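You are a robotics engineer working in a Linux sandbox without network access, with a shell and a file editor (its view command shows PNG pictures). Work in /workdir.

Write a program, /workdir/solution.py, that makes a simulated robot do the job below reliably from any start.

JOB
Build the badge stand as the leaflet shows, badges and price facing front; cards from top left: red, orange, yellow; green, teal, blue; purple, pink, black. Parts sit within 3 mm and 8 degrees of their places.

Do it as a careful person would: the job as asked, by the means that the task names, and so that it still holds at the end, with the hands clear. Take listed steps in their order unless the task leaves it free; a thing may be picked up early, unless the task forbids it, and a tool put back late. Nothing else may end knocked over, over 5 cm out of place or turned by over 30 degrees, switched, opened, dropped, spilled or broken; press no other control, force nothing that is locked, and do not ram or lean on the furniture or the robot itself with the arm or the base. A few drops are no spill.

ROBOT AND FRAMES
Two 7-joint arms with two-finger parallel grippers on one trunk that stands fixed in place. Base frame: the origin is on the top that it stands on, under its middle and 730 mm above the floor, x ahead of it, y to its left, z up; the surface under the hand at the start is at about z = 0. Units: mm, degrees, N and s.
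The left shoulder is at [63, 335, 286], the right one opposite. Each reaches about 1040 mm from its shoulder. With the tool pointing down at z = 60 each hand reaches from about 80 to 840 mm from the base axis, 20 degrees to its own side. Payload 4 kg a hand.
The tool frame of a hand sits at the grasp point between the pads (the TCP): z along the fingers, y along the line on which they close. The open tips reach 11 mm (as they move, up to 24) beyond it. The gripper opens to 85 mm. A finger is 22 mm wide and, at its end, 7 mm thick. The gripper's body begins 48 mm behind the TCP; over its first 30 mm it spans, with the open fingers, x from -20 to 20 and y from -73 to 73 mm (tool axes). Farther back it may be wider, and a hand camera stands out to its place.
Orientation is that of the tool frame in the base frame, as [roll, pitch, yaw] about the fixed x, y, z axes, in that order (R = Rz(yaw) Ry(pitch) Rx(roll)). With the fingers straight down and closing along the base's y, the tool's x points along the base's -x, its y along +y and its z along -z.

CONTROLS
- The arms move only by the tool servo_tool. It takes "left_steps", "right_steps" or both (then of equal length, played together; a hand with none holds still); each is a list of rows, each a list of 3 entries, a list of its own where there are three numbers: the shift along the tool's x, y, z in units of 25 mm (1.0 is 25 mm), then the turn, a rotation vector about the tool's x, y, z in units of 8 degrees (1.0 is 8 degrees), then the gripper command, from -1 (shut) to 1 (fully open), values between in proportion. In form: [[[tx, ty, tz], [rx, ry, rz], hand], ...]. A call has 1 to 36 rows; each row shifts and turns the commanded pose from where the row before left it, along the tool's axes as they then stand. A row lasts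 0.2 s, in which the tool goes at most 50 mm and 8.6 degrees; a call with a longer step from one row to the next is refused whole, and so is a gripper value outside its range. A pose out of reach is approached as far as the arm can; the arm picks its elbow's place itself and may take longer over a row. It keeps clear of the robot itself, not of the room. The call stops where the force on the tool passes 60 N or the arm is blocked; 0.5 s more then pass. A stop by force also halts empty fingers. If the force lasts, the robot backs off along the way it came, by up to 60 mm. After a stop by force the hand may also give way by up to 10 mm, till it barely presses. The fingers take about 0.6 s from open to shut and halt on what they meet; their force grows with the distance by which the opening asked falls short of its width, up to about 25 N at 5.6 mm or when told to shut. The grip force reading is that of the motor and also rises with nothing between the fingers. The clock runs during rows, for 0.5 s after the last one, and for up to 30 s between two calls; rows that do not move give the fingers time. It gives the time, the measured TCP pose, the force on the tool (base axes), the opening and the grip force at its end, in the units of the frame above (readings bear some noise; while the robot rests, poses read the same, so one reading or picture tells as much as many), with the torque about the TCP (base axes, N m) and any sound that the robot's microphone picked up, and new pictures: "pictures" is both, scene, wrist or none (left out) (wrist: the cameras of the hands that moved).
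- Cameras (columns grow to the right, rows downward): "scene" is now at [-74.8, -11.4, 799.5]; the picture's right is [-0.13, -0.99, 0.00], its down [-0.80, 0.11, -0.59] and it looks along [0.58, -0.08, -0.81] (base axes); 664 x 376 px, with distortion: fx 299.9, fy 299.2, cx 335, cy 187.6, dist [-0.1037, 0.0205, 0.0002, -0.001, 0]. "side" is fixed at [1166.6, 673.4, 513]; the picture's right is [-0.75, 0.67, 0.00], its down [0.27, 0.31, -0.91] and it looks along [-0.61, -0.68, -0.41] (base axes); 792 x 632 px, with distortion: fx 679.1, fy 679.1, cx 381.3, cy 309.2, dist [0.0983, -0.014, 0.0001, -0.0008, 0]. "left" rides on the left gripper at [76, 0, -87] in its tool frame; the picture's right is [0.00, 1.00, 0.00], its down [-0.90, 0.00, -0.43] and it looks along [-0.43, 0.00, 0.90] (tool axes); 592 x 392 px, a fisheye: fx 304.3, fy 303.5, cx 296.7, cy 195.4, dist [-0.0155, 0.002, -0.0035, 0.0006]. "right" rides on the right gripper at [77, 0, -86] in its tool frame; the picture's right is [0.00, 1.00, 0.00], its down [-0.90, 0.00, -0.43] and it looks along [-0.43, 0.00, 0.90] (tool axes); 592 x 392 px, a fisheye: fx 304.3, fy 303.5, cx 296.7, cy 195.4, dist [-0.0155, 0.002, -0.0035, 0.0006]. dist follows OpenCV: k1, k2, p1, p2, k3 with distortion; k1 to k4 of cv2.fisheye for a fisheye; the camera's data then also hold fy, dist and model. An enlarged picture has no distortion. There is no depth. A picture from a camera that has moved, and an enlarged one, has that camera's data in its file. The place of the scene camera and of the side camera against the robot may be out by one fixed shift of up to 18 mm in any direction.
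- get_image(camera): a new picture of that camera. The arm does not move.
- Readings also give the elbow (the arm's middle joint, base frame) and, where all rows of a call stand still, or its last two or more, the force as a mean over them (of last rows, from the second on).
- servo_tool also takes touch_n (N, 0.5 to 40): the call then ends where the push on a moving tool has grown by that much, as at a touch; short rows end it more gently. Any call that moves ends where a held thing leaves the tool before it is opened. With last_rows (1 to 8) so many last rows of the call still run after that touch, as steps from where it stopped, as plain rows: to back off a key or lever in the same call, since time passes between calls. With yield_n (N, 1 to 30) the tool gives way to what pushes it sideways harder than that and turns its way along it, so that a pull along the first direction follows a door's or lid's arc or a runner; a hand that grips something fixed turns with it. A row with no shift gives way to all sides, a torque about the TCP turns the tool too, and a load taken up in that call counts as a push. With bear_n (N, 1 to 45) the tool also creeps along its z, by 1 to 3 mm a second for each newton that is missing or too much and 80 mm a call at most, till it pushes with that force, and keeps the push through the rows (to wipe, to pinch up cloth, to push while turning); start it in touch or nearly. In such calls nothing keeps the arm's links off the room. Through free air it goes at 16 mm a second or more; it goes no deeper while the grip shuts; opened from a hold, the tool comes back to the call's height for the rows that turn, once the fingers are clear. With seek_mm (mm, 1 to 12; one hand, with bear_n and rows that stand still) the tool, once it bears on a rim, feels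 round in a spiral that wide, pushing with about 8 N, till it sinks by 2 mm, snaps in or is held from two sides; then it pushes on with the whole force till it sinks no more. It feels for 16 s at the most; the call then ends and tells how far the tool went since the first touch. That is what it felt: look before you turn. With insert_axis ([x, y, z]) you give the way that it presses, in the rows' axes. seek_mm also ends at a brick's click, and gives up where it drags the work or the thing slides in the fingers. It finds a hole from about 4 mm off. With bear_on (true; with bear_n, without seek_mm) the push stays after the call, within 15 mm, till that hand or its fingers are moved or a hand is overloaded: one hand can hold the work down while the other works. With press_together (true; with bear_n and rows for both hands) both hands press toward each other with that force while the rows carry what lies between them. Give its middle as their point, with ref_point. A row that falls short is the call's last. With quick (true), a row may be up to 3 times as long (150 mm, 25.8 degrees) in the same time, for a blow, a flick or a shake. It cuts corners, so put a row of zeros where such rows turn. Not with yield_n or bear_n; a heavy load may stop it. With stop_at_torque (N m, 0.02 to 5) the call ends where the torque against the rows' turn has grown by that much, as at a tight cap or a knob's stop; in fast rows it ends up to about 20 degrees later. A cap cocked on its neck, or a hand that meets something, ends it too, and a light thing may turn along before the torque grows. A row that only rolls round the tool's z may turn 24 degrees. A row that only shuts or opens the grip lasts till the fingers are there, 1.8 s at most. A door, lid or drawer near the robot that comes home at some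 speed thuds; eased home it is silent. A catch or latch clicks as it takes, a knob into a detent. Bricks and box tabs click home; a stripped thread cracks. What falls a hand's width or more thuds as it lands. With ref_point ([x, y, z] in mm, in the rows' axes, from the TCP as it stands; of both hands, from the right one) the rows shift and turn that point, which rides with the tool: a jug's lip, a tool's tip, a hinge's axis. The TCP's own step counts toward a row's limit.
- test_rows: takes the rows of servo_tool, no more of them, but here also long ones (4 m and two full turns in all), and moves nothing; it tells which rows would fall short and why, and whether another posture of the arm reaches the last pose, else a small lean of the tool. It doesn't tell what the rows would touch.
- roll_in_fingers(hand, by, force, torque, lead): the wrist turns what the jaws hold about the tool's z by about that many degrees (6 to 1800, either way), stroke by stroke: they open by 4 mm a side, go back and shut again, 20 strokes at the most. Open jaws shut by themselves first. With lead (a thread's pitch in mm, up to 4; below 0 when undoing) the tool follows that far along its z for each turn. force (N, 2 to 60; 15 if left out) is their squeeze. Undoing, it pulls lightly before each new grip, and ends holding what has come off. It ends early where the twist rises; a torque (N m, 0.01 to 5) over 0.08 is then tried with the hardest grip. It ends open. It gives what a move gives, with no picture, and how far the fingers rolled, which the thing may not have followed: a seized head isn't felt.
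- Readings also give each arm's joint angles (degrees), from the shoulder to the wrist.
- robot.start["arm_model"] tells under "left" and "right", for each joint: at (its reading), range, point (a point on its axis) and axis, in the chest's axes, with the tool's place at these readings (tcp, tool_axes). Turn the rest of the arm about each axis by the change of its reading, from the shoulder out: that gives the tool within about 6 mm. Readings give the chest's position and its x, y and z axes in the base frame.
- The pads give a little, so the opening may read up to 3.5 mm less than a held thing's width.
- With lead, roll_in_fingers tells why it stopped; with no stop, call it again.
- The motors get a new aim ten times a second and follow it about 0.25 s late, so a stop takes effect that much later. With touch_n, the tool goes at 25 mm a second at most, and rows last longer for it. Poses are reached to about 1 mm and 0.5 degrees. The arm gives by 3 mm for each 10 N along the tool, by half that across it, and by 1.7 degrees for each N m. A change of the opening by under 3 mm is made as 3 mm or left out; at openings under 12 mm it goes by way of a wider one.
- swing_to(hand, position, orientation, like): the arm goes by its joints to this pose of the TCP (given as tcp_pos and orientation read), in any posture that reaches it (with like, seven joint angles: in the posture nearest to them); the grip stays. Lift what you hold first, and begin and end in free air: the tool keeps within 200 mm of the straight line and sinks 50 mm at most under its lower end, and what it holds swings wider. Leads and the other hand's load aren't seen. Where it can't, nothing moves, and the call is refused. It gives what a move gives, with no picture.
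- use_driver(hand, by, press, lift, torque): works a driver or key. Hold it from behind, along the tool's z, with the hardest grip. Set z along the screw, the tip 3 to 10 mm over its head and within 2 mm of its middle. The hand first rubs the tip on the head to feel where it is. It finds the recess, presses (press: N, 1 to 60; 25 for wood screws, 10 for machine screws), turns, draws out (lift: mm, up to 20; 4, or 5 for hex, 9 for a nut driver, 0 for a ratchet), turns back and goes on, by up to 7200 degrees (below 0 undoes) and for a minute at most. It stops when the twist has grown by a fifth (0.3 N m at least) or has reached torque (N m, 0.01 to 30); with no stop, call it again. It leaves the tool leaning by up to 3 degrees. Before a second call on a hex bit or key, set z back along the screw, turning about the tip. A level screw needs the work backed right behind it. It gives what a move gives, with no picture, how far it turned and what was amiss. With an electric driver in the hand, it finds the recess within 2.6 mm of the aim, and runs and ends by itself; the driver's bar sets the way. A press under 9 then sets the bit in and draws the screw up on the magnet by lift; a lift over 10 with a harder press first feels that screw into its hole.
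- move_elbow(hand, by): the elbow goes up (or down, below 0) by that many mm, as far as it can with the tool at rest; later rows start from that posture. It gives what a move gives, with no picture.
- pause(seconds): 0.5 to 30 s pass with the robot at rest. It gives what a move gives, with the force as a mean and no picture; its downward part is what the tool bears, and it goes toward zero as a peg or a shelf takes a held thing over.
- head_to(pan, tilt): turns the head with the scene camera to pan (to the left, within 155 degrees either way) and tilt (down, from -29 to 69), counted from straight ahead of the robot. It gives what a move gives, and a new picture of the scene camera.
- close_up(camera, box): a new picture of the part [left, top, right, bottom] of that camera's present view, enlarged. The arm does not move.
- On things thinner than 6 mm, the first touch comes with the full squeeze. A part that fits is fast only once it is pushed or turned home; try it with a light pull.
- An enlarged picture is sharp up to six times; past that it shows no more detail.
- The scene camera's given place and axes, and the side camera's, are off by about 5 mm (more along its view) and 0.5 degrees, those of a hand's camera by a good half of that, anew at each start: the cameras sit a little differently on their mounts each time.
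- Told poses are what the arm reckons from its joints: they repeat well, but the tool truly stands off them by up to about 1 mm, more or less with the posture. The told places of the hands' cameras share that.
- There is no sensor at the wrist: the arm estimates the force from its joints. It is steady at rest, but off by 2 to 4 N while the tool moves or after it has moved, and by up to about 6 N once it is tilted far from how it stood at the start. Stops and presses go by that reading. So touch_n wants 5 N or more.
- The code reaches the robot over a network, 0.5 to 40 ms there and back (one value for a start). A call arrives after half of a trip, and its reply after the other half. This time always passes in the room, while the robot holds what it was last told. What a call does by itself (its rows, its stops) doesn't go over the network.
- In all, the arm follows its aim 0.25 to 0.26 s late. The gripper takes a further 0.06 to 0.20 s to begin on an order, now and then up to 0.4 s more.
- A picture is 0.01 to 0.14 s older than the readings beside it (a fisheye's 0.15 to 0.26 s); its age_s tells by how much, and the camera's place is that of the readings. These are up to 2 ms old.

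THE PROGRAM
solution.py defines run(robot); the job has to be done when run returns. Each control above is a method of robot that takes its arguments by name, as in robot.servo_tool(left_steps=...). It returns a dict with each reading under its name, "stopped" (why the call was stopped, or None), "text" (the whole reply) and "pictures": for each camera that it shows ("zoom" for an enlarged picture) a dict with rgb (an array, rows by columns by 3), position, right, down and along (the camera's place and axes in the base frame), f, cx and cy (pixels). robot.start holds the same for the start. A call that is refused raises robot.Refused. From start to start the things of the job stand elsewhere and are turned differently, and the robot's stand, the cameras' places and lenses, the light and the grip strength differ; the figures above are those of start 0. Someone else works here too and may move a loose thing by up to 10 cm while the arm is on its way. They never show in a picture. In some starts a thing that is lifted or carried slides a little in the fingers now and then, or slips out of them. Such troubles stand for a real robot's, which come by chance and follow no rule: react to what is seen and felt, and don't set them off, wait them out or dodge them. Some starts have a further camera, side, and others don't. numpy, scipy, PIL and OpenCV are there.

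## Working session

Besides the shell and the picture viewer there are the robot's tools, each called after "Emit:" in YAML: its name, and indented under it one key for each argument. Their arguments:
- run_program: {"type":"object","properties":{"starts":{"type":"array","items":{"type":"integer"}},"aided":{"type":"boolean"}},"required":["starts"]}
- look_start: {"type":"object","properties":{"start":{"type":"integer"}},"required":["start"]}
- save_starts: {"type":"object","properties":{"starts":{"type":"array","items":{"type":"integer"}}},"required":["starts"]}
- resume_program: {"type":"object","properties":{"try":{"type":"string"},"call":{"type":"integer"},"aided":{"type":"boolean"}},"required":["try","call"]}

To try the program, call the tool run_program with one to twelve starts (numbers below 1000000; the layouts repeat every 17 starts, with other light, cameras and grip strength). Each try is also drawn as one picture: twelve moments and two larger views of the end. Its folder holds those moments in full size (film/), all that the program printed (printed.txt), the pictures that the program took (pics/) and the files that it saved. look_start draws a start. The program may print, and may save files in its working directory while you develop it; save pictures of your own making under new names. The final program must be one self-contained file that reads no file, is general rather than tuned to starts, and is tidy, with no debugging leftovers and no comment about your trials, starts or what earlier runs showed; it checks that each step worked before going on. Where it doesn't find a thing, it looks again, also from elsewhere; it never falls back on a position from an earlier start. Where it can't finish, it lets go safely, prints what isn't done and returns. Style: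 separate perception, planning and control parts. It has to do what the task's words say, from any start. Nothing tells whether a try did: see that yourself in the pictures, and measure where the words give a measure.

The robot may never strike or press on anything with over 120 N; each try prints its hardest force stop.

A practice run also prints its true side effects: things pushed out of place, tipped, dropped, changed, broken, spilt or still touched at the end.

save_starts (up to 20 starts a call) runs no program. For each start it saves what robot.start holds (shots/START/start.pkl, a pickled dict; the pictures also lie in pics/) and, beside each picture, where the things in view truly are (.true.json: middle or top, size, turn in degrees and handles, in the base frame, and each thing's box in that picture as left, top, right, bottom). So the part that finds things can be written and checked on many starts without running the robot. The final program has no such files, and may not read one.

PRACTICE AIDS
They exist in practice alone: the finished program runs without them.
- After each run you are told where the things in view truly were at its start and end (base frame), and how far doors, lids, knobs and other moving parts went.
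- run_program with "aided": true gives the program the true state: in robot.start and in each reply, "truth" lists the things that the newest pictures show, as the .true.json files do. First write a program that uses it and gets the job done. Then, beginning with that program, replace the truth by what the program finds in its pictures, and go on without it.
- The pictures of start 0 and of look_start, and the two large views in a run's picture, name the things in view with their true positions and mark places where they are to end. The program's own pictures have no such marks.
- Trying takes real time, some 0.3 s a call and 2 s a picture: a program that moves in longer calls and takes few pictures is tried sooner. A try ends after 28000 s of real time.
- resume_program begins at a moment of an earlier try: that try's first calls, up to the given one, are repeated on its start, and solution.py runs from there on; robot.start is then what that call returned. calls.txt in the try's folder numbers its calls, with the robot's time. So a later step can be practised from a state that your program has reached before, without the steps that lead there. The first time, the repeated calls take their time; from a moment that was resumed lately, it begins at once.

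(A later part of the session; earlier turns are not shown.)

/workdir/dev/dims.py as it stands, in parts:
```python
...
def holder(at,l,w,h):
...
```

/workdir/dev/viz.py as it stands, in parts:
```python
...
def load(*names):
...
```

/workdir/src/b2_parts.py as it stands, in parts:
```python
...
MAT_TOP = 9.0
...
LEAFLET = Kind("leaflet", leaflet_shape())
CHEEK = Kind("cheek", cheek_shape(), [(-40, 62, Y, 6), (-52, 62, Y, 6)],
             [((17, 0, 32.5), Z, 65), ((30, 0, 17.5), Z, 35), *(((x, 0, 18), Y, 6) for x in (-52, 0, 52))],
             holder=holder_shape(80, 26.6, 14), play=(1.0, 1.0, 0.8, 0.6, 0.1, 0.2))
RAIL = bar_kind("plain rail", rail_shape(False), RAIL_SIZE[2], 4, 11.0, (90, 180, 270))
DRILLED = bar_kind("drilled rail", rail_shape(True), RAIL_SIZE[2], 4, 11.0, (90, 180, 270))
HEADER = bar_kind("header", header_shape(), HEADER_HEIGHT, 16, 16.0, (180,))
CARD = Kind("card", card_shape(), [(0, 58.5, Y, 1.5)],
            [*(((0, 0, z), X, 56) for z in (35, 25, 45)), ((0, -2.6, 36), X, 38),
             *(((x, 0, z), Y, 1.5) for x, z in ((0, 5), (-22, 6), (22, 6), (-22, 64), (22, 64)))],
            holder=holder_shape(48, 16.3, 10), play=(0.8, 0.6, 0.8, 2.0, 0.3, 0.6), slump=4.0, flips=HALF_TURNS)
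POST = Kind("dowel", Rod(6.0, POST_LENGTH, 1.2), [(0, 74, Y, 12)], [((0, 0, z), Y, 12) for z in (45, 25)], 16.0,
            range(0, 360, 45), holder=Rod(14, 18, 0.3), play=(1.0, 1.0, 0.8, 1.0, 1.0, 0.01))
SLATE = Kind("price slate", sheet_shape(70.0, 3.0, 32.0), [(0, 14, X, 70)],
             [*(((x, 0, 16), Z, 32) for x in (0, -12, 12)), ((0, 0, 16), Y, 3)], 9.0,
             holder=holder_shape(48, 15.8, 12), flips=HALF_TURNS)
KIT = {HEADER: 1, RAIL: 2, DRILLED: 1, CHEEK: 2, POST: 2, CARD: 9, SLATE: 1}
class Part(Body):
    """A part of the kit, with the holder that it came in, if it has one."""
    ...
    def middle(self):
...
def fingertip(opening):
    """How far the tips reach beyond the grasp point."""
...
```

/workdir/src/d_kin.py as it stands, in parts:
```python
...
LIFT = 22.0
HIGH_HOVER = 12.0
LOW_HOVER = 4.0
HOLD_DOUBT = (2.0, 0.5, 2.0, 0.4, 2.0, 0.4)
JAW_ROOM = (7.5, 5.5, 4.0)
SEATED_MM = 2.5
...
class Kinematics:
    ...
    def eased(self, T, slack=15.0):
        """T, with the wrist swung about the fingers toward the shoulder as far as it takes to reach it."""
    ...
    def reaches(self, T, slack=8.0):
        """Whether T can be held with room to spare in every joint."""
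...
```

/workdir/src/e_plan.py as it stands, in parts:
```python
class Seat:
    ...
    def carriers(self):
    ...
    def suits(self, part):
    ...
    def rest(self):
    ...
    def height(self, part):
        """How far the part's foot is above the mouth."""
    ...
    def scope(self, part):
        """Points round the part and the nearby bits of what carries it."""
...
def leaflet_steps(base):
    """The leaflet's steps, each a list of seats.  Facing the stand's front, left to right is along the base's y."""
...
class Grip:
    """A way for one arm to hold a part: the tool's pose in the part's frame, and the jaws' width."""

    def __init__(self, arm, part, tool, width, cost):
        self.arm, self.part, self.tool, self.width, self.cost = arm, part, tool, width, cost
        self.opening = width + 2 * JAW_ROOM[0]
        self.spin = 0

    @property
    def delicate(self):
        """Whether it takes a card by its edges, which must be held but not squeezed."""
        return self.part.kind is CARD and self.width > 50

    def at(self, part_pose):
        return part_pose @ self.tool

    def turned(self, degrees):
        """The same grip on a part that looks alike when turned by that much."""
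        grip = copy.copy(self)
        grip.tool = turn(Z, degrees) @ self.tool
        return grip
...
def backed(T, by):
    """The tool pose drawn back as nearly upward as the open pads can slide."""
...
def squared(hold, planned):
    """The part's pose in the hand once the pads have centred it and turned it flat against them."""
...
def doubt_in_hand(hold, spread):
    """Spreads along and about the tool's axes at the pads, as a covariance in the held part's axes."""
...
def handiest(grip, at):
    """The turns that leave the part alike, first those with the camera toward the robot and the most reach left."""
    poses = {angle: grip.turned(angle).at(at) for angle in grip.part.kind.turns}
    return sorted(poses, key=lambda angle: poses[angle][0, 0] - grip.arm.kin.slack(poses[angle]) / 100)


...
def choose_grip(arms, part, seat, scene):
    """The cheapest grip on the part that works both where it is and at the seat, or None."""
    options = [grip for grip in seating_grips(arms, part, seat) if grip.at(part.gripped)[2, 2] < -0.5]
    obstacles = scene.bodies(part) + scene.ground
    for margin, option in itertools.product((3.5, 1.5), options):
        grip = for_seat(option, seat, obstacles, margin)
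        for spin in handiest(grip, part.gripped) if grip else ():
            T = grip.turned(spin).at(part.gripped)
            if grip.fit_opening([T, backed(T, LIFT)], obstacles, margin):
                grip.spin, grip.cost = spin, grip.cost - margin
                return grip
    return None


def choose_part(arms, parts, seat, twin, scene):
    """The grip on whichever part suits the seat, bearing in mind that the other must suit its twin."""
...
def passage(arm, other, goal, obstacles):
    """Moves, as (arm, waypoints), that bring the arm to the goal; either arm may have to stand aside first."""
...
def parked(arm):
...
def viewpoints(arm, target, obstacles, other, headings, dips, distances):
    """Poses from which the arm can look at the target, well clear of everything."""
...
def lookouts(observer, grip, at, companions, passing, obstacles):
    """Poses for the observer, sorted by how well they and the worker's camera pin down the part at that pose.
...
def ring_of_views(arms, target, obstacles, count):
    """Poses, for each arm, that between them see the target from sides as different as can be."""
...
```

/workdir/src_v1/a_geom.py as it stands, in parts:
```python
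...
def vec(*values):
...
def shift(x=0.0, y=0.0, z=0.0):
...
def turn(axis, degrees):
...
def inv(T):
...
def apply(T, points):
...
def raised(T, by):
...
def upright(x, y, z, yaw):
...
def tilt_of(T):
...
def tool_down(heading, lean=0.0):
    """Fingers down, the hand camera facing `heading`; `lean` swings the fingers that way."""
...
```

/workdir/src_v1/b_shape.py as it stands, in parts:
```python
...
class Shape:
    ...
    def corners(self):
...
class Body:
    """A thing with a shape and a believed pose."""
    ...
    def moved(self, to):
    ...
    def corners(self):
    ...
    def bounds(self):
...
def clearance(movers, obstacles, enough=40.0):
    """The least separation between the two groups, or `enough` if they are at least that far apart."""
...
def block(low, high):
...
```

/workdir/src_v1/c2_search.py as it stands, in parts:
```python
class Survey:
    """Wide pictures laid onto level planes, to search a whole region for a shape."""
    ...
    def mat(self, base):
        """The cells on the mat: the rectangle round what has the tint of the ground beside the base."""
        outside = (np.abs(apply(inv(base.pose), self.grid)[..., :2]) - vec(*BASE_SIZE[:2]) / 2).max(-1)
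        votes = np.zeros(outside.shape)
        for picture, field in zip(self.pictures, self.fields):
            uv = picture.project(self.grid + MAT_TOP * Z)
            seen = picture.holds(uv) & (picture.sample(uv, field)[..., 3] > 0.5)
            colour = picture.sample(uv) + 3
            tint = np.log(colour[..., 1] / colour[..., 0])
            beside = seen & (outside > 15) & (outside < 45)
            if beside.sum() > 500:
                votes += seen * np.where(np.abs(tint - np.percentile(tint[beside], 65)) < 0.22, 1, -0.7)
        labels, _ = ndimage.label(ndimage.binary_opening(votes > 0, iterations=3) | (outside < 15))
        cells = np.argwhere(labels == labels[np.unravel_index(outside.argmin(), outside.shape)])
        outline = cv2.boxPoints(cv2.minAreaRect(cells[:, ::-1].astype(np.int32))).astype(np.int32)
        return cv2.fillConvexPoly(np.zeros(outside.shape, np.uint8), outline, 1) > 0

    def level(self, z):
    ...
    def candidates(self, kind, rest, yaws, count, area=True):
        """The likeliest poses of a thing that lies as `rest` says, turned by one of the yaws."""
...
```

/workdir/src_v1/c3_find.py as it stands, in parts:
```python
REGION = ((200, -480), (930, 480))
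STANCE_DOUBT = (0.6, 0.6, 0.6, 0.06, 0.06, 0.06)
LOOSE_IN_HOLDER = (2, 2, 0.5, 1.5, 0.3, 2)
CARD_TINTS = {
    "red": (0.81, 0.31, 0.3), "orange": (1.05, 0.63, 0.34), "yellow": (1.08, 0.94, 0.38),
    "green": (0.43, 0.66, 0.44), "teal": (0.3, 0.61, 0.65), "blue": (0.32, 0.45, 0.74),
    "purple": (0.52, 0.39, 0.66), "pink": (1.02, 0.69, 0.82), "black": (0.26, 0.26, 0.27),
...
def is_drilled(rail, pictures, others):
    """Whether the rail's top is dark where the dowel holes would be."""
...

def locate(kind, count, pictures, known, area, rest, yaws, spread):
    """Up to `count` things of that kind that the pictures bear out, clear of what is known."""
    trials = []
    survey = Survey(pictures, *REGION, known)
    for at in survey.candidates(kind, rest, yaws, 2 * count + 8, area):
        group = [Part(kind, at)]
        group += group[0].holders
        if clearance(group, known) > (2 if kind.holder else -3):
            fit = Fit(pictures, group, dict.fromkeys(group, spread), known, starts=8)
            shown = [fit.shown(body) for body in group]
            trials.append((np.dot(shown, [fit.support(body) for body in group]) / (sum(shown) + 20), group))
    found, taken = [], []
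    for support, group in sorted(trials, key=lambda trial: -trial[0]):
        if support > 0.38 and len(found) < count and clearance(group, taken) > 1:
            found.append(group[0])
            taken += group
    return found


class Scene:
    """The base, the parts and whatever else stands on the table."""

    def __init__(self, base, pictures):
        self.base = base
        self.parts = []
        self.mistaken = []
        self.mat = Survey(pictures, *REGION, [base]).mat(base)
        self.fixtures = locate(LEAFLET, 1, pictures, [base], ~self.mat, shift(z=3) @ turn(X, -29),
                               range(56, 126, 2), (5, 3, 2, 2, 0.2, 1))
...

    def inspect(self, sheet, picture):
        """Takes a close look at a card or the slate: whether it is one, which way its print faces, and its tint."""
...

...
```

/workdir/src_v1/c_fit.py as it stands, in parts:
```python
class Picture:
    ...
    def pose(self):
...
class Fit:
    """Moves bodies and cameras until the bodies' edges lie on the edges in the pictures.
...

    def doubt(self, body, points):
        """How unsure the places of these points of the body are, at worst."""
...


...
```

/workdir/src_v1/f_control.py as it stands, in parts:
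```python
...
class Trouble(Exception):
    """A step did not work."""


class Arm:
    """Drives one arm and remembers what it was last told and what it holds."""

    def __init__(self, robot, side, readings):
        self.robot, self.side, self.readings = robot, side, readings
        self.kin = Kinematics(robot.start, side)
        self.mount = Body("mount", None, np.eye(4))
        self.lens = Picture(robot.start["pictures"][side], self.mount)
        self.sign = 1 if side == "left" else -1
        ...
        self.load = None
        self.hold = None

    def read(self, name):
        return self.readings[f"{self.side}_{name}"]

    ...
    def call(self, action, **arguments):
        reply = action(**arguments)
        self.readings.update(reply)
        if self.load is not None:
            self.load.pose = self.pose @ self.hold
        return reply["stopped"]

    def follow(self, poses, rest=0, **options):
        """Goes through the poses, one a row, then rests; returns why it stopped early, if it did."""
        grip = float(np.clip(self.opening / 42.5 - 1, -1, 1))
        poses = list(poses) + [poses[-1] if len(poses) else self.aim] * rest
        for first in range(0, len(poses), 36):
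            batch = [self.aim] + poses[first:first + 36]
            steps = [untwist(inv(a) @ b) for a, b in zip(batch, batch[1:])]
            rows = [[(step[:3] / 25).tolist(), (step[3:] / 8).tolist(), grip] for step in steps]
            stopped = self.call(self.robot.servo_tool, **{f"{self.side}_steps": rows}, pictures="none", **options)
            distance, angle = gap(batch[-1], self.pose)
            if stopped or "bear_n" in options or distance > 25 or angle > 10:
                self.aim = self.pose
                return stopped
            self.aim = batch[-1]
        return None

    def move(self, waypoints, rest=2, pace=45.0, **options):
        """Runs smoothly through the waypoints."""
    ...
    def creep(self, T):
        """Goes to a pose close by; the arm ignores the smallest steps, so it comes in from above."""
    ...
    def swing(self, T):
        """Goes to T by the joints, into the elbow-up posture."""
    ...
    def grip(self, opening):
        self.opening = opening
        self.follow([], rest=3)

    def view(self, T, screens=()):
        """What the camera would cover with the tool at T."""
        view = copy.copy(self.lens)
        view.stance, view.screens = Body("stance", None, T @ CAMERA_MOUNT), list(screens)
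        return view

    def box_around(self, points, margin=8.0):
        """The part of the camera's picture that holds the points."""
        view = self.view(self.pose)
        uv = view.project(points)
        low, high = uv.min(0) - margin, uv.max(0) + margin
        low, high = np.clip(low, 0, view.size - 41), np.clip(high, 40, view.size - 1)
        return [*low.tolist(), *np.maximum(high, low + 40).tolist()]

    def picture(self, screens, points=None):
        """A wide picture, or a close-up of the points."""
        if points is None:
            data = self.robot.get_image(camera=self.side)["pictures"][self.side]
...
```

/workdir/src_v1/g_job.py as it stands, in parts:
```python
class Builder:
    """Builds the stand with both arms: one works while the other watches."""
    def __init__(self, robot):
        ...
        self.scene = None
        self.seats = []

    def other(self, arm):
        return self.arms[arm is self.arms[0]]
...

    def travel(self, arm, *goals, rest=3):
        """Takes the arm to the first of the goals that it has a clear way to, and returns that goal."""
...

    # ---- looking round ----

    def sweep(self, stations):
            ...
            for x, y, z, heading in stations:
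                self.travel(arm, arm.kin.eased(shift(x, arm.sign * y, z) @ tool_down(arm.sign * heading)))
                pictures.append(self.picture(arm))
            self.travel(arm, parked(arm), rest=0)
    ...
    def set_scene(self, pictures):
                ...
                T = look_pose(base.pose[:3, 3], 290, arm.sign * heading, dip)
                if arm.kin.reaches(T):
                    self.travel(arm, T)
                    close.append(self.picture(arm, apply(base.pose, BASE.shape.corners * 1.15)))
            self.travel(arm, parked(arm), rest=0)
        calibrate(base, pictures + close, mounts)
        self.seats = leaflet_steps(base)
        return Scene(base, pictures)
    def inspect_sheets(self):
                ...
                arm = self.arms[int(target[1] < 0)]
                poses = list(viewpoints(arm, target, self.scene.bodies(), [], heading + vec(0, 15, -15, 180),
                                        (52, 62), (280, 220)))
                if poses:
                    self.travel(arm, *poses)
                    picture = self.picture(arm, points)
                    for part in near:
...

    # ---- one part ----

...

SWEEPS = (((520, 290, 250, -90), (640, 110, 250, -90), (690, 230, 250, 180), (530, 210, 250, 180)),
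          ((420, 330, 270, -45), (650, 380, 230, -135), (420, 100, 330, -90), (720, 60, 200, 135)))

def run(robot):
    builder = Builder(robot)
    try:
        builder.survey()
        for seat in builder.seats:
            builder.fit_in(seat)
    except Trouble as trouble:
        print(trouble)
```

```bash
cd /workdir && python3 - <<'E'
p='src/e_plan.py';s=open(p).read()
s=s.replace('''first those with the camera toward the robot and the most reach left."""''','''first those with the camera on the far side and the most reach left."""''')
s=s.replace("key=lambda angle: poses[angle][0, 0] - grip","key=lambda angle: -poses[angle][0, 0] - grip")
s=s.replace("obstacles = scene.bodies(part) + scene.ground\n    for margin, option","obstacles = scene.bodies(part) + (scene.ground if tilt_of(part.gripped) > 3 else [])\n    for margin, option")
open(p,'w').write(s)

p='src/c2_search.py';s=open(p).read()
s=s.replace('''"""The cells on the mat: the rectangle round''','''"""The mat: the rectangle round''')
s=s.replace('''        outline = cv2.boxPoints(cv2.minAreaRect(cells[:, ::-1].astype(np.int32))).astype(np.int32)
        return cv2.fillConvexPoly(np.zeros(outside.shape, np.uint8), outline, 1) > 0
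''','''        middle, size, yaw = cv2.minAreaRect(self.grid[tuple(cells.T)][:, :2].astype(np.float32))
        return Body("mat", block(vec(*size, 0) / -2, vec(*size, 2 * MAT_TOP) / 2), upright(*middle, 0, yaw))

    def over(self, body):
        """Which cells lie over a body that is a single block."""
        return (np.abs(apply(inv(body.pose), self.grid)[..., :2]) <= body.shape.corners[:, :2].max(0)).all(-1)
''')
open(p,'w').write(s)

p='src/c3_find.py';s=open(p).read()
a=s.index('def locate(');b=s.index('    def inspect(')
s=s[:a]+'''def locate(kind, count, pictures, known, rest, yaws, spread, area=lambda survey: True):
    """Up to `count` things of that kind that the pictures bear out, clear of what is known."""
    trials = []
    survey = Survey(pictures, *REGION, known)
    for at in survey.candidates(kind, rest, yaws, 2 * count + 8, area(survey)):
        group = [Part(kind, at)]
        group += group[0].holders
        if clearance(group, known) > (2 if kind.holder else -3):
            fit = Fit(pictures, group, dict.fromkeys(group, spread), known, starts=8)
            shown = [fit.shown(body) for body in group]
            trials.append((np.dot(shown, [fit.support(body) for body in group]) / (sum(shown) + 20), group))
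    found, taken = [], []
    for support, group in sorted(trials, key=lambda trial: -trial[0]):
        if support > 0.38 and len(found) < count and clearance(group, taken) > 1:
            found.append(group[0])
            taken += group
    return found


class Scene:
    """The base, the parts and whatever else stands on the table."""

    def __init__(self, base, pictures):
        self.base = base
        self.parts = []
        self.mistaken = []
        self.mat = Survey(pictures, *REGION, [base]).mat(base)
        self.ground = [self.mat, Body("table", block((-200, -1000, -40), (1200, 1000, 0)), np.eye(4))]
        self.fixtures = locate(LEAFLET, 1, pictures, [base], shift(z=3) @ turn(X, -29), range(56, 126, 2),
                               (5, 3, 2, 2, 0.2, 1), lambda survey: ~survey.over(self.mat))

    def bodies(self, *without):
        holders = [holder for part in self.parts for holder in part.holders]
        return [body for body in (self.base, *self.parts, *holders, *self.fixtures) if body not in without]

    def of(self, *kinds):
        return [part for part in self.parts if part.kind in kinds]

    def lacking(self, *kinds):
        return sum(KIT[kind] for kind in kinds or KIT) - len(self.of(*kinds or KIT))

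    def search(self, pictures):
        """Adds the parts that are still lacking, as far as the pictures show them."""
        for kinds, step, span in (((HEADER,), 1.5, 180), ((RAIL, DRILLED), 1.5, 180), ((CHEEK,), 3, 360),
                                  ((POST,), 360, 360), ((CARD,), 6, 180), ((SLATE,), 6, 180)):
            kind, count = kinds[0], self.lacking(*kinds)
            if count <= 0:
                continue
            known = self.bodies() + [part for part in self.mistaken if part.kind is kind]
            for part in locate(kind, count, pictures, known, shift(z=MAT_TOP), np.arange(0, span, step),
                               LOOSE_IN_HOLDER if kind.holder else LOOSE_ON_TABLE,
                               lambda survey: kind.holder is None or survey.over(self.mat)):
                if kind is RAIL and is_drilled(part, pictures, self.bodies()):
                    part = Part(DRILLED, part.pose)
                if self.lacking(part.kind) > 0:
                    self.parts.append(part)

    def recover(self, part, pictures, usual, region):
        """Finds a mislaid part, at one of its usual poses or anywhere in the region; tells whether it did."""
        known = self.bodies(part)
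        best = likeliest(part, usual, pictures, known, SLIGHTLY_OFF)
        if best is None and part.kind.holder is None:
            standing = locate(part.kind, 2, pictures, known, shift(z=MAT_TOP), np.arange(0, 180, 1.5), LOOSE_ON_TABLE)
            best = likeliest(part, [bar.pose for bar in standing], pictures, known, SLIGHTLY_OFF)
        if best is not None:
            part.pose = best
        return best is not None

'''+s[b:]
s=s.replace('LOOSE_IN_HOLDER = (2, 2, 0.5, 1.5, 0.3, 2)\n','LOOSE_IN_HOLDER = (2, 2, 0.5, 1.5, 0.3, 2)\nLOOSE_ON_TABLE = (3, 2, 4, 1, 1, 1)\nSLIGHTLY_OFF = (2.5, 2, 2.5, 3, 1, 1)\n')
s=s.replace('''class Scene:
''','''def likeliest(part, guesses, pictures, known, spread):
    """The pose near one of the guesses that the pictures bear out best, or None if they bear out none."""
    trials = []
    for guess in guesses:
        trial = part.moved(guess)
        fit = Fit(pictures, [trial], {trial: spread}, known, starts=12)
        if fit.confirms(trial):
            trials.append((fit.shown(trial) * (fit.support(trial) - 0.4), trial.pose))
    return max(trials, key=lambda trial: trial[0])[1] if trials else None


class Scene:
''')
open(p,'w').write(s)

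p='src/c_fit.py';s=open(p).read()
s=s.replace('''    def doubt(self, body, points):''','''    def confirms(self, body):
        """Whether the body is there: both its long edges and its ends show."""
        return self.shown(body) >= 10 and self.support(body) > 0.5 and self.support(body, X) > 0.35

    def doubt(self, body, points):''')
open(p,'w').write(s)

p='src/f_control.py';s=open(p).read()
s=s.replace('''    """A step did not work."""

''','''    """A step did not work."""


class Mislaid(Trouble):
    """A part is not where it was taken to be."""

    def __init__(self, part, why):
        super().__init__(f"the {part.name} {why}")
        self.part = part

''')
s=s.replace('''        self.hold = None

''','''        self.hold = None
        self.held_width = 0.0

''',1)
s=s.replace('''        self.readings.update(reply)
        if self.load is not None:
            self.load.pose = self.pose @ self.hold
        return reply["stopped"]
''','''        self.readings.update(reply)
        if reply["stopped"] or "out of reach" in reply["text"]:
            self.aim = self.pose
        self.check_load("left the tool" in (reply["stopped"] or ""))
        return reply["stopped"] or ("out of reach" if "out of reach" in reply["text"] else None)

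    def check_load(self, gone=False):
        """Keeps the load's pose up to date, and notices when it has slipped out."""
        if self.load is not None:
            self.load.pose = self.pose @ self.hold
            if gone or self.width < self.held_width / 2:
                part, self.load, self.aim = self.load, None, self.pose
                raise Mislaid(part, "slipped out of the fingers")
''')
s=s.replace('''            if stopped or "bear_n" in options or distance > 25 or angle > 10:
                self.aim = self.pose
                return stopped
''','''            if stopped or distance > 25 or angle > 10:
                self.aim = self.pose
                return stopped or "fell short"
''')
s=s.replace('''        self.follow([], rest=3)

''','''        self.follow([], rest=3)

    def clasp(self, width, delicate):
        """Closes on something of that width, and tells whether it is between the fingers."""
        if not delicate:
            self.grip(0)
            return max(width - 3.5, 0.6) < self.width < width + 2
        for short in (1.2, 1.7, 2.2):
            self.grip(width - short)
            if self.read("finger_force") > 1.4:
                return self.width < width + 2.5
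            self.grip(width + 5)
        return False

    def take(self, part, hold):
        self.load, self.hold, self.held_width = part, hold, self.width
        self.check_load()

''')
open(p,'w').write(s)

p='src/g_job.py';s=open(p).read()
a=s.index('    def travel(');b=s.index('    # ---- looking round')
s=s[:a]+'''    def obstacles(self):
        return self.scene.bodies(*(arm.load for arm in self.arms)) if self.scene else []

    def reach(self, arm, *goals, rest=3):
        """Takes the arm to the first of the goals that it can get to, and returns that goal, or None."""
        for goal in goals:
            moves = passage(arm, self.other(arm), goal, self.obstacles())
            if moves is not None and not any(mover.move(path, rest) for mover, path in moves if path):
                return goal
        return None

    def travel(self, arm, *goals, rest=3):
        """Like reach, but if no goal can be had, it puts the elbow right and insists."""
        goal = self.reach(arm, *goals, rest=rest)
        if goal is None and self.reach(arm, parked(arm)) is not None:
            arm.swing(parked(arm))
            goal = self.reach(arm, *goals, rest=rest)
        if goal is None:
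            raise Trouble(f"the {arm.side} arm finds no way")
        return goal

'''+s[b:]
s=s.replace('''                self.travel(arm, arm.kin.eased(shift(x, arm.sign * y, z) @ tool_down(arm.sign * heading)))
''','''                self.reach(arm, arm.kin.eased(shift(x, arm.sign * y, z) @ tool_down(arm.sign * heading)))
''')
s=s.replace('''                if arm.kin.reaches(T):
                    self.travel(arm, T)
''','''                if arm.kin.reaches(T) and self.reach(arm, T) is not None:
''')
s=s.replace('''                poses = list(viewpoints(arm, target, self.scene.bodies(), [], heading + vec(0, 15, -15, 180),
                                        (52, 62), (280, 220)))
                if poses:
                    self.travel(arm, *poses)
''','''                poses = viewpoints(arm, target, self.scene.bodies(), [], heading + vec(0, 15, -15, 180),
                                   (52, 62), (280, 220))
                if self.reach(arm, *poses) is not None:
''')
s=s.replace("self.seats = leaflet_steps(base)","self.steps = leaflet_steps(base)").replace("        self.seats = []\n","        self.steps = []\n")
s=s.replace('''    def other(self, arm):''','''    @property
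    def seats(self):
        return [seat for step in self.steps for seat in step]

    def other(self, arm):''')
a=s.index('    # ---- one part');b=s.index('SWEEPS = ')
s=s[:a]+'''    def look_round(self, target, radius):
        """Close-ups of the surroundings of the target from several sides."""
        pictures = []
        for arm, poses in ring_of_views(self.arms, target, self.obstacles(), 7).items():
            for T in poses:
                arm.opening = 85.0
                if self.reach(arm, T) is not None:
                    pictures.append(self.picture(arm, target + radius * np.vstack([np.eye(3)[:2], -np.eye(3)[:2], Z / 2])))
        return pictures

    def find_again(self, part, seat):
        """Looks for a mislaid part where it was last known to be, and then farther off."""
        usual = [part.pose, seat.rest(), *(holder.pose for holder in part.holders)]
        last, radius = vec(*part.middle[:2], min(part.middle[2], 100) / 2), 130 + part.kind.foot[1, 0]
        for offset in (0 * X, 200 * Y, -200 * Y, 170 * X, -200 * X):
            pictures = self.look_round(last + offset, radius)
            if len(pictures) > 2 and self.scene.recover(part, pictures, usual, (last + offset, radius)):
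                return
        raise Trouble(f"the {part.name} is not to be seen")

    # ---- one part ----

    def fill(self, seat):
        """Builds a part into the seat, starting afresh whenever it turns out to be somewhere else."""
        for _ in range(TRIES):
            try:
                self.install(self.fetch(seat), seat)
                return
            except Mislaid as trouble:
                print(f"{trouble}; looking for it")
                self.find_again(trouble.part, seat)
                if seat.take(trouble.part):
                    return
        raise Trouble(f"the {seat.name} could not be built in")

    def fetch(self, seat):
        """Picks up a part for the seat and returns the grip on it."""
        built = [each.part for each in self.seats]
        parts = [part for part in self.scene.parts if seat.suits(part) and part not in built]
        twins = [each for each in self.seats if each is not seat and not each.part and each.suits(parts[0])]
        grip = choose_part(self.arms, parts, seat, twins[0] if twins else None, self.scene)
        if grip is None:
            raise Trouble(f"there is no grip for the {seat.name}")
        grip.part.pose = grip.part.pose @ turn(Z, grip.spin)
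        if grip.part.stands:
            self.post(grip, seat.goal(LOW_HOVER), seat.carriers(), raised(grip.part.pose, 60))
        self.pick(grip)
        return grip

    def post(self, grip, at, companions, *passing):
        """Puts the other arm where it can watch the gripped part at that pose."""
        observer = self.other(grip.arm)
        observer.opening = 85.0
        passing = [grip.at(T) for T in (raised(at, 70), *passing)]
        grip.lookouts = lookouts(observer, grip, at, companions, passing, self.scene.bodies(grip.part))
        grip.lookouts.insert(0, self.travel(observer, *grip.lookouts))

    def sight(self, grip, watched):
        """Measures the part that is about to be picked up; tells whether it is still there."""
        part = grip.part
        points = part.corners()
        pictures = [self.picture(grip.arm, points)]
        trial = part.moved(part.pose)
        free = {trial: (1.5, 1.5, 0.8, 1.5, 0.1, 1) if part.stands else (2, 2, 0.8, 0.4, 0.2, 0.6)}
        if watched:
            pictures.append(self.picture(self.other(grip.arm), points))
            free[pictures[1].stance] = STANCE_DOUBT
        there = Fit(pictures, [trial], free, self.scene.bodies(part)).confirms(trial)
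        if there:
            part.pose = trial.pose
        return there

    def pick(self, grip):
        """Takes hold of the part and lifts it clear.  A part that lies loose is watched up to the last moment."""
        arm, part = grip.arm, grip.part
        loose = not part.stands
        if loose:
            self.post(grip, part.pose, [])
        at = grip.at(part.gripped)
        clear = part.bounds()[1][2] - at[2, 3] + fingertip(grip.width) + 10
        arm.opening = grip.opening
        hover = arm.kin.eased(backed(at, clear + (40 if loose else 20)))
        self.travel(arm, hover)
        try:
            if loose and arm.move([arm.kin.eased(backed(at, clear), 4)], 3, pace=5, touch_n=8):
                raise Mislaid(part, "is in the fingers' way")
            if not self.sight(grip, loose):
                raise Mislaid(part, "is not where it was")
            at = grip.at(part.gripped)
            if arm.move([arm.kin.eased(backed(at, clear), 4)], 0, pace=15) or \\
                    arm.move([backed(at, min(clear, LIFT)), at], 1, pace=5, touch_n=8):
                raise Mislaid(part, "is in the fingers' way")
            if not arm.clasp(grip.width, grip.delicate) or loose and not self.sight(grip, True):
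                raise Mislaid(part, "is not rightly between the fingers")
            arm.take(part, squared(inv(arm.pose) @ part.gripped, inv(grip.tool)))
            if arm.move([raised(arm.aim, LIFT)], 0, pace=5):
                raise Mislaid(part, "does not come up")
        except Mislaid:
            arm.load = None
            arm.grip(grip.opening)
            arm.move([backed(arm.aim, LIFT / 2), hover], pace=10)
            raise

    def install(self, grip, seat):
        """Carries the held part to its seat, sets it in, lets go and checks that it sits."""
        arm, part = grip.arm, grip.part
        if grip.lookouts is None or not part.holders:
            self.post(grip, seat.goal(LOW_HOVER), seat.carriers())
        self.travel(arm, seat.goal(HIGH_HOVER) @ inv(arm.hold))
        self.travel(self.other(arm), *grip.lookouts)
        for attempt in range(8):
            self.line_up(arm, seat)
            if self.press_home(arm, seat, attempt):
                break
            arm.move([raised(arm.pose, LOW_HOVER + 3 - seat.height(part))], 3, pace=4)
        else:
            raise Trouble(f"the {part.name} does not go in")
        self.release(arm, grip.opening)
        part.pose = seat.rest()
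        if not self.measure(arm, seat, part, [(part.pose, seat.kind.play)]) or not seat.take(part):
            raise Mislaid(part, "does not seem to sit right")

    def measure(self, worker, seat, part, guesses):
        """Measures the part against what carries it, with both hand cameras; tells whether they show it.

        The guesses, each a pose and how unsure it is, are tried until one is borne out.
        """
        own, second = (self.picture(arm, seat.scope(part)) for arm in (worker, self.other(worker)))
        for guess, spread in guesses:
            trials = [body.moved(body.pose) for body in (part, *seat.carriers())]
            trials[0].pose = guess
            free = dict(zip(trials, [spread, *(carrier.kind.play for carrier in seat.carriers())]))
            fit = Fit([own, second], trials, {**free, second.stance: STANCE_DOUBT},
                      self.scene.bodies(part, *seat.carriers()), starts=40)
            if fit.confirms(trials[0]) and all(fit.support(t) > 0.3 or fit.shown(t) < 10 for t in trials):
                for body, trial in zip((part, *seat.carriers()), trials):
                    body.pose = trial.pose
                return True
        return False

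    def line_up(self, arm, seat):
        """Brings the held part right over its seat, allowing for it to have slid in the fingers."""
        part = arm.load
        for attempt in range(5):
            arm.check_load()
            spread = doubt_in_hand(arm.hold, (0.4 if attempt else 1.0) * np.array(HOLD_DOUBT))
            slid = [(raised(part.pose, -by), doubt_in_hand(arm.hold, SLID_DOUBT)) for by in (4, 10, 16)]
            if not self.measure(arm, seat, part, [(part.pose, spread), *slid]):
                raise Trouble(f"the {part.name} can't be made out in the fingers")
            arm.hold = inv(arm.pose) @ part.pose
            miss = apply(inv(seat.goal(LOW_HOVER)) @ part.pose, seat.kind.foot) - seat.kind.foot
            if attempt and np.abs(miss[:, :2]).max() < 1.0 and np.abs(miss[:, 2]).max() < 2.5 and np.ptp(miss[:, 2]) < 1.5:
                return
            arm.creep(seat.goal(LOW_HOVER) @ inv(arm.hold))

    def press_home(self, arm, seat, attempt):
        """Lowers the part into its seat, on later attempts feeling about for the mouth; tells whether it is home."""
        part, back, depth = arm.load, inv(arm.hold), seat.kind.depth
        entry = [seat.goal(h) for h in (2.4, 1.2, 0, -1, -2, -3)]
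        if attempt:
            entry[2:5] = [seat.goal(0.6 - 0.16 * i) @ turn(Z, 68.75 * i + 40 * attempt) @ shift(y=1.2 * (i % 2))
                          @ turn(Z, -68.75 * i - 40 * attempt) for i in range(21)]
        arm.follow([T @ back for T in entry], 2, touch_n=8 if attempt else 6)
        if seat.height(part) > -1.8:
            return False
        for touch in (6, 10):
            heights = np.arange(-depth - 0.2, seat.height(part) - 0.5, 1.5)[::-1]
            arm.follow([seat.goal(h) @ back for h in heights], 2, touch_n=touch)
            if seat.height(part) + depth < 1.2:
                return True
        return seat.height(part) + depth < 4

    def release(self, arm, opening):
        """Takes the pressure off, opens the fingers and draws them clear."""
        arm.move([raised(arm.pose, 1.0)], 1)
        part, arm.load = arm.load, None
        arm.grip(opening)
        clear = part.bounds()[1][2] - arm.pose[2, 3] + fingertip(opening) + 12
        arm.move([raised(arm.aim, min(clear, LIFT)), arm.kin.eased(raised(arm.aim, clear), 6)], 3, pace=10)

    # ---- the whole job ----

    def build(self):
        for seat in self.seats:
            if seat.part is None:
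                self.fill(seat)

    def stand_clear(self):
        for arm in self.arms:
            if arm.load is None:
                self.reach(arm, parked(arm))


TRIES = 6
'''+s[b:]
s=s[:s.index('def run(')]+'''def run(robot):
    builder = Builder(robot)
    try:
        builder.survey()
        builder.build()
    except Trouble as trouble:
        print(trouble)
    builder.stand_clear()
'''
open(p,'w').write(s)
p='src/d_kin.py';s=open(p).read()
s=s.replace('JAW_ROOM =','SLID_DOUBT = (3.0, 0.6, 3.0, 0.5, 5.0, 0.5)\nJAW_ROOM =')
open(p,'w').write(s)
p='src/e_plan.py';s=open(p).read()
s=s.replace("        self.spin = 0\n","        self.spin = 0\n        self.lookouts = None\n")
open(p,'w').write(s)
E
cat src/g_job.py | sed -n 1,60p
```

```text
class Builder:
    """Builds the stand with both arms: one works while the other watches."""

    def __init__(self, robot):
        readings = dict(robot.start)
        self.arms = [Arm(robot, side, readings) for side in HANDS]
        self.scene = None
        self.steps = []

    @property
    def seats(self):
        return [seat for step in self.steps for seat in step]

    def other(self, arm):
        return self.arms[arm is self.arms[0]]

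    def picture(self, arm, points=None):
        return arm.picture([body for each in self.arms for body in each.bodies()], points)

    # ---- getting about ----

    def obstacles(self):
        return self.scene.bodies(*(arm.load for arm in self.arms)) if self.scene else []

    def reach(self, arm, *goals, rest=3):
        """Takes the arm to the first of the goals that it can get to, and returns that goal, or None."""
        for goal in goals:
            moves = passage(arm, self.other(arm), goal, self.obstacles())
            if moves is not None and not any(mover.move(path, rest) for mover, path in moves if path):
                return goal
        return None

    def travel(self, arm, *goals, rest=3):
        """Like reach, but if no goal can be had, it puts the elbow right and insists."""
        goal = self.reach(arm, *goals, rest=rest)
        if goal is None and self.reach(arm, parked(arm)) is not None:
            arm.swing(parked(arm))
            goal = self.reach(arm, *goals, rest=rest)
        if goal is None:
            raise Trouble(f"the {arm.side} arm finds no way")
        return goal

    # ---- looking round ----

    def sweep(self, stations):
        pictures = []
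        for arm in self.arms:
            for x, y, z, heading in stations:
                self.reach(arm, arm.kin.eased(shift(x, arm.sign * y, z) @ tool_down(arm.sign * heading)))
                pictures.append(self.picture(arm))
            self.travel(arm, parked(arm), rest=0)
        return pictures

    def survey(self):
        """Finds the base and all the parts, looking again from elsewhere for what is lacking."""
        for arm in self.arms:
            arm.move([at_height(arm.aim, max(arm.aim[2, 3], 340))], 0)
            arm.swing(parked(arm))
        pictures = []
        for stations in SWEEPS:
```

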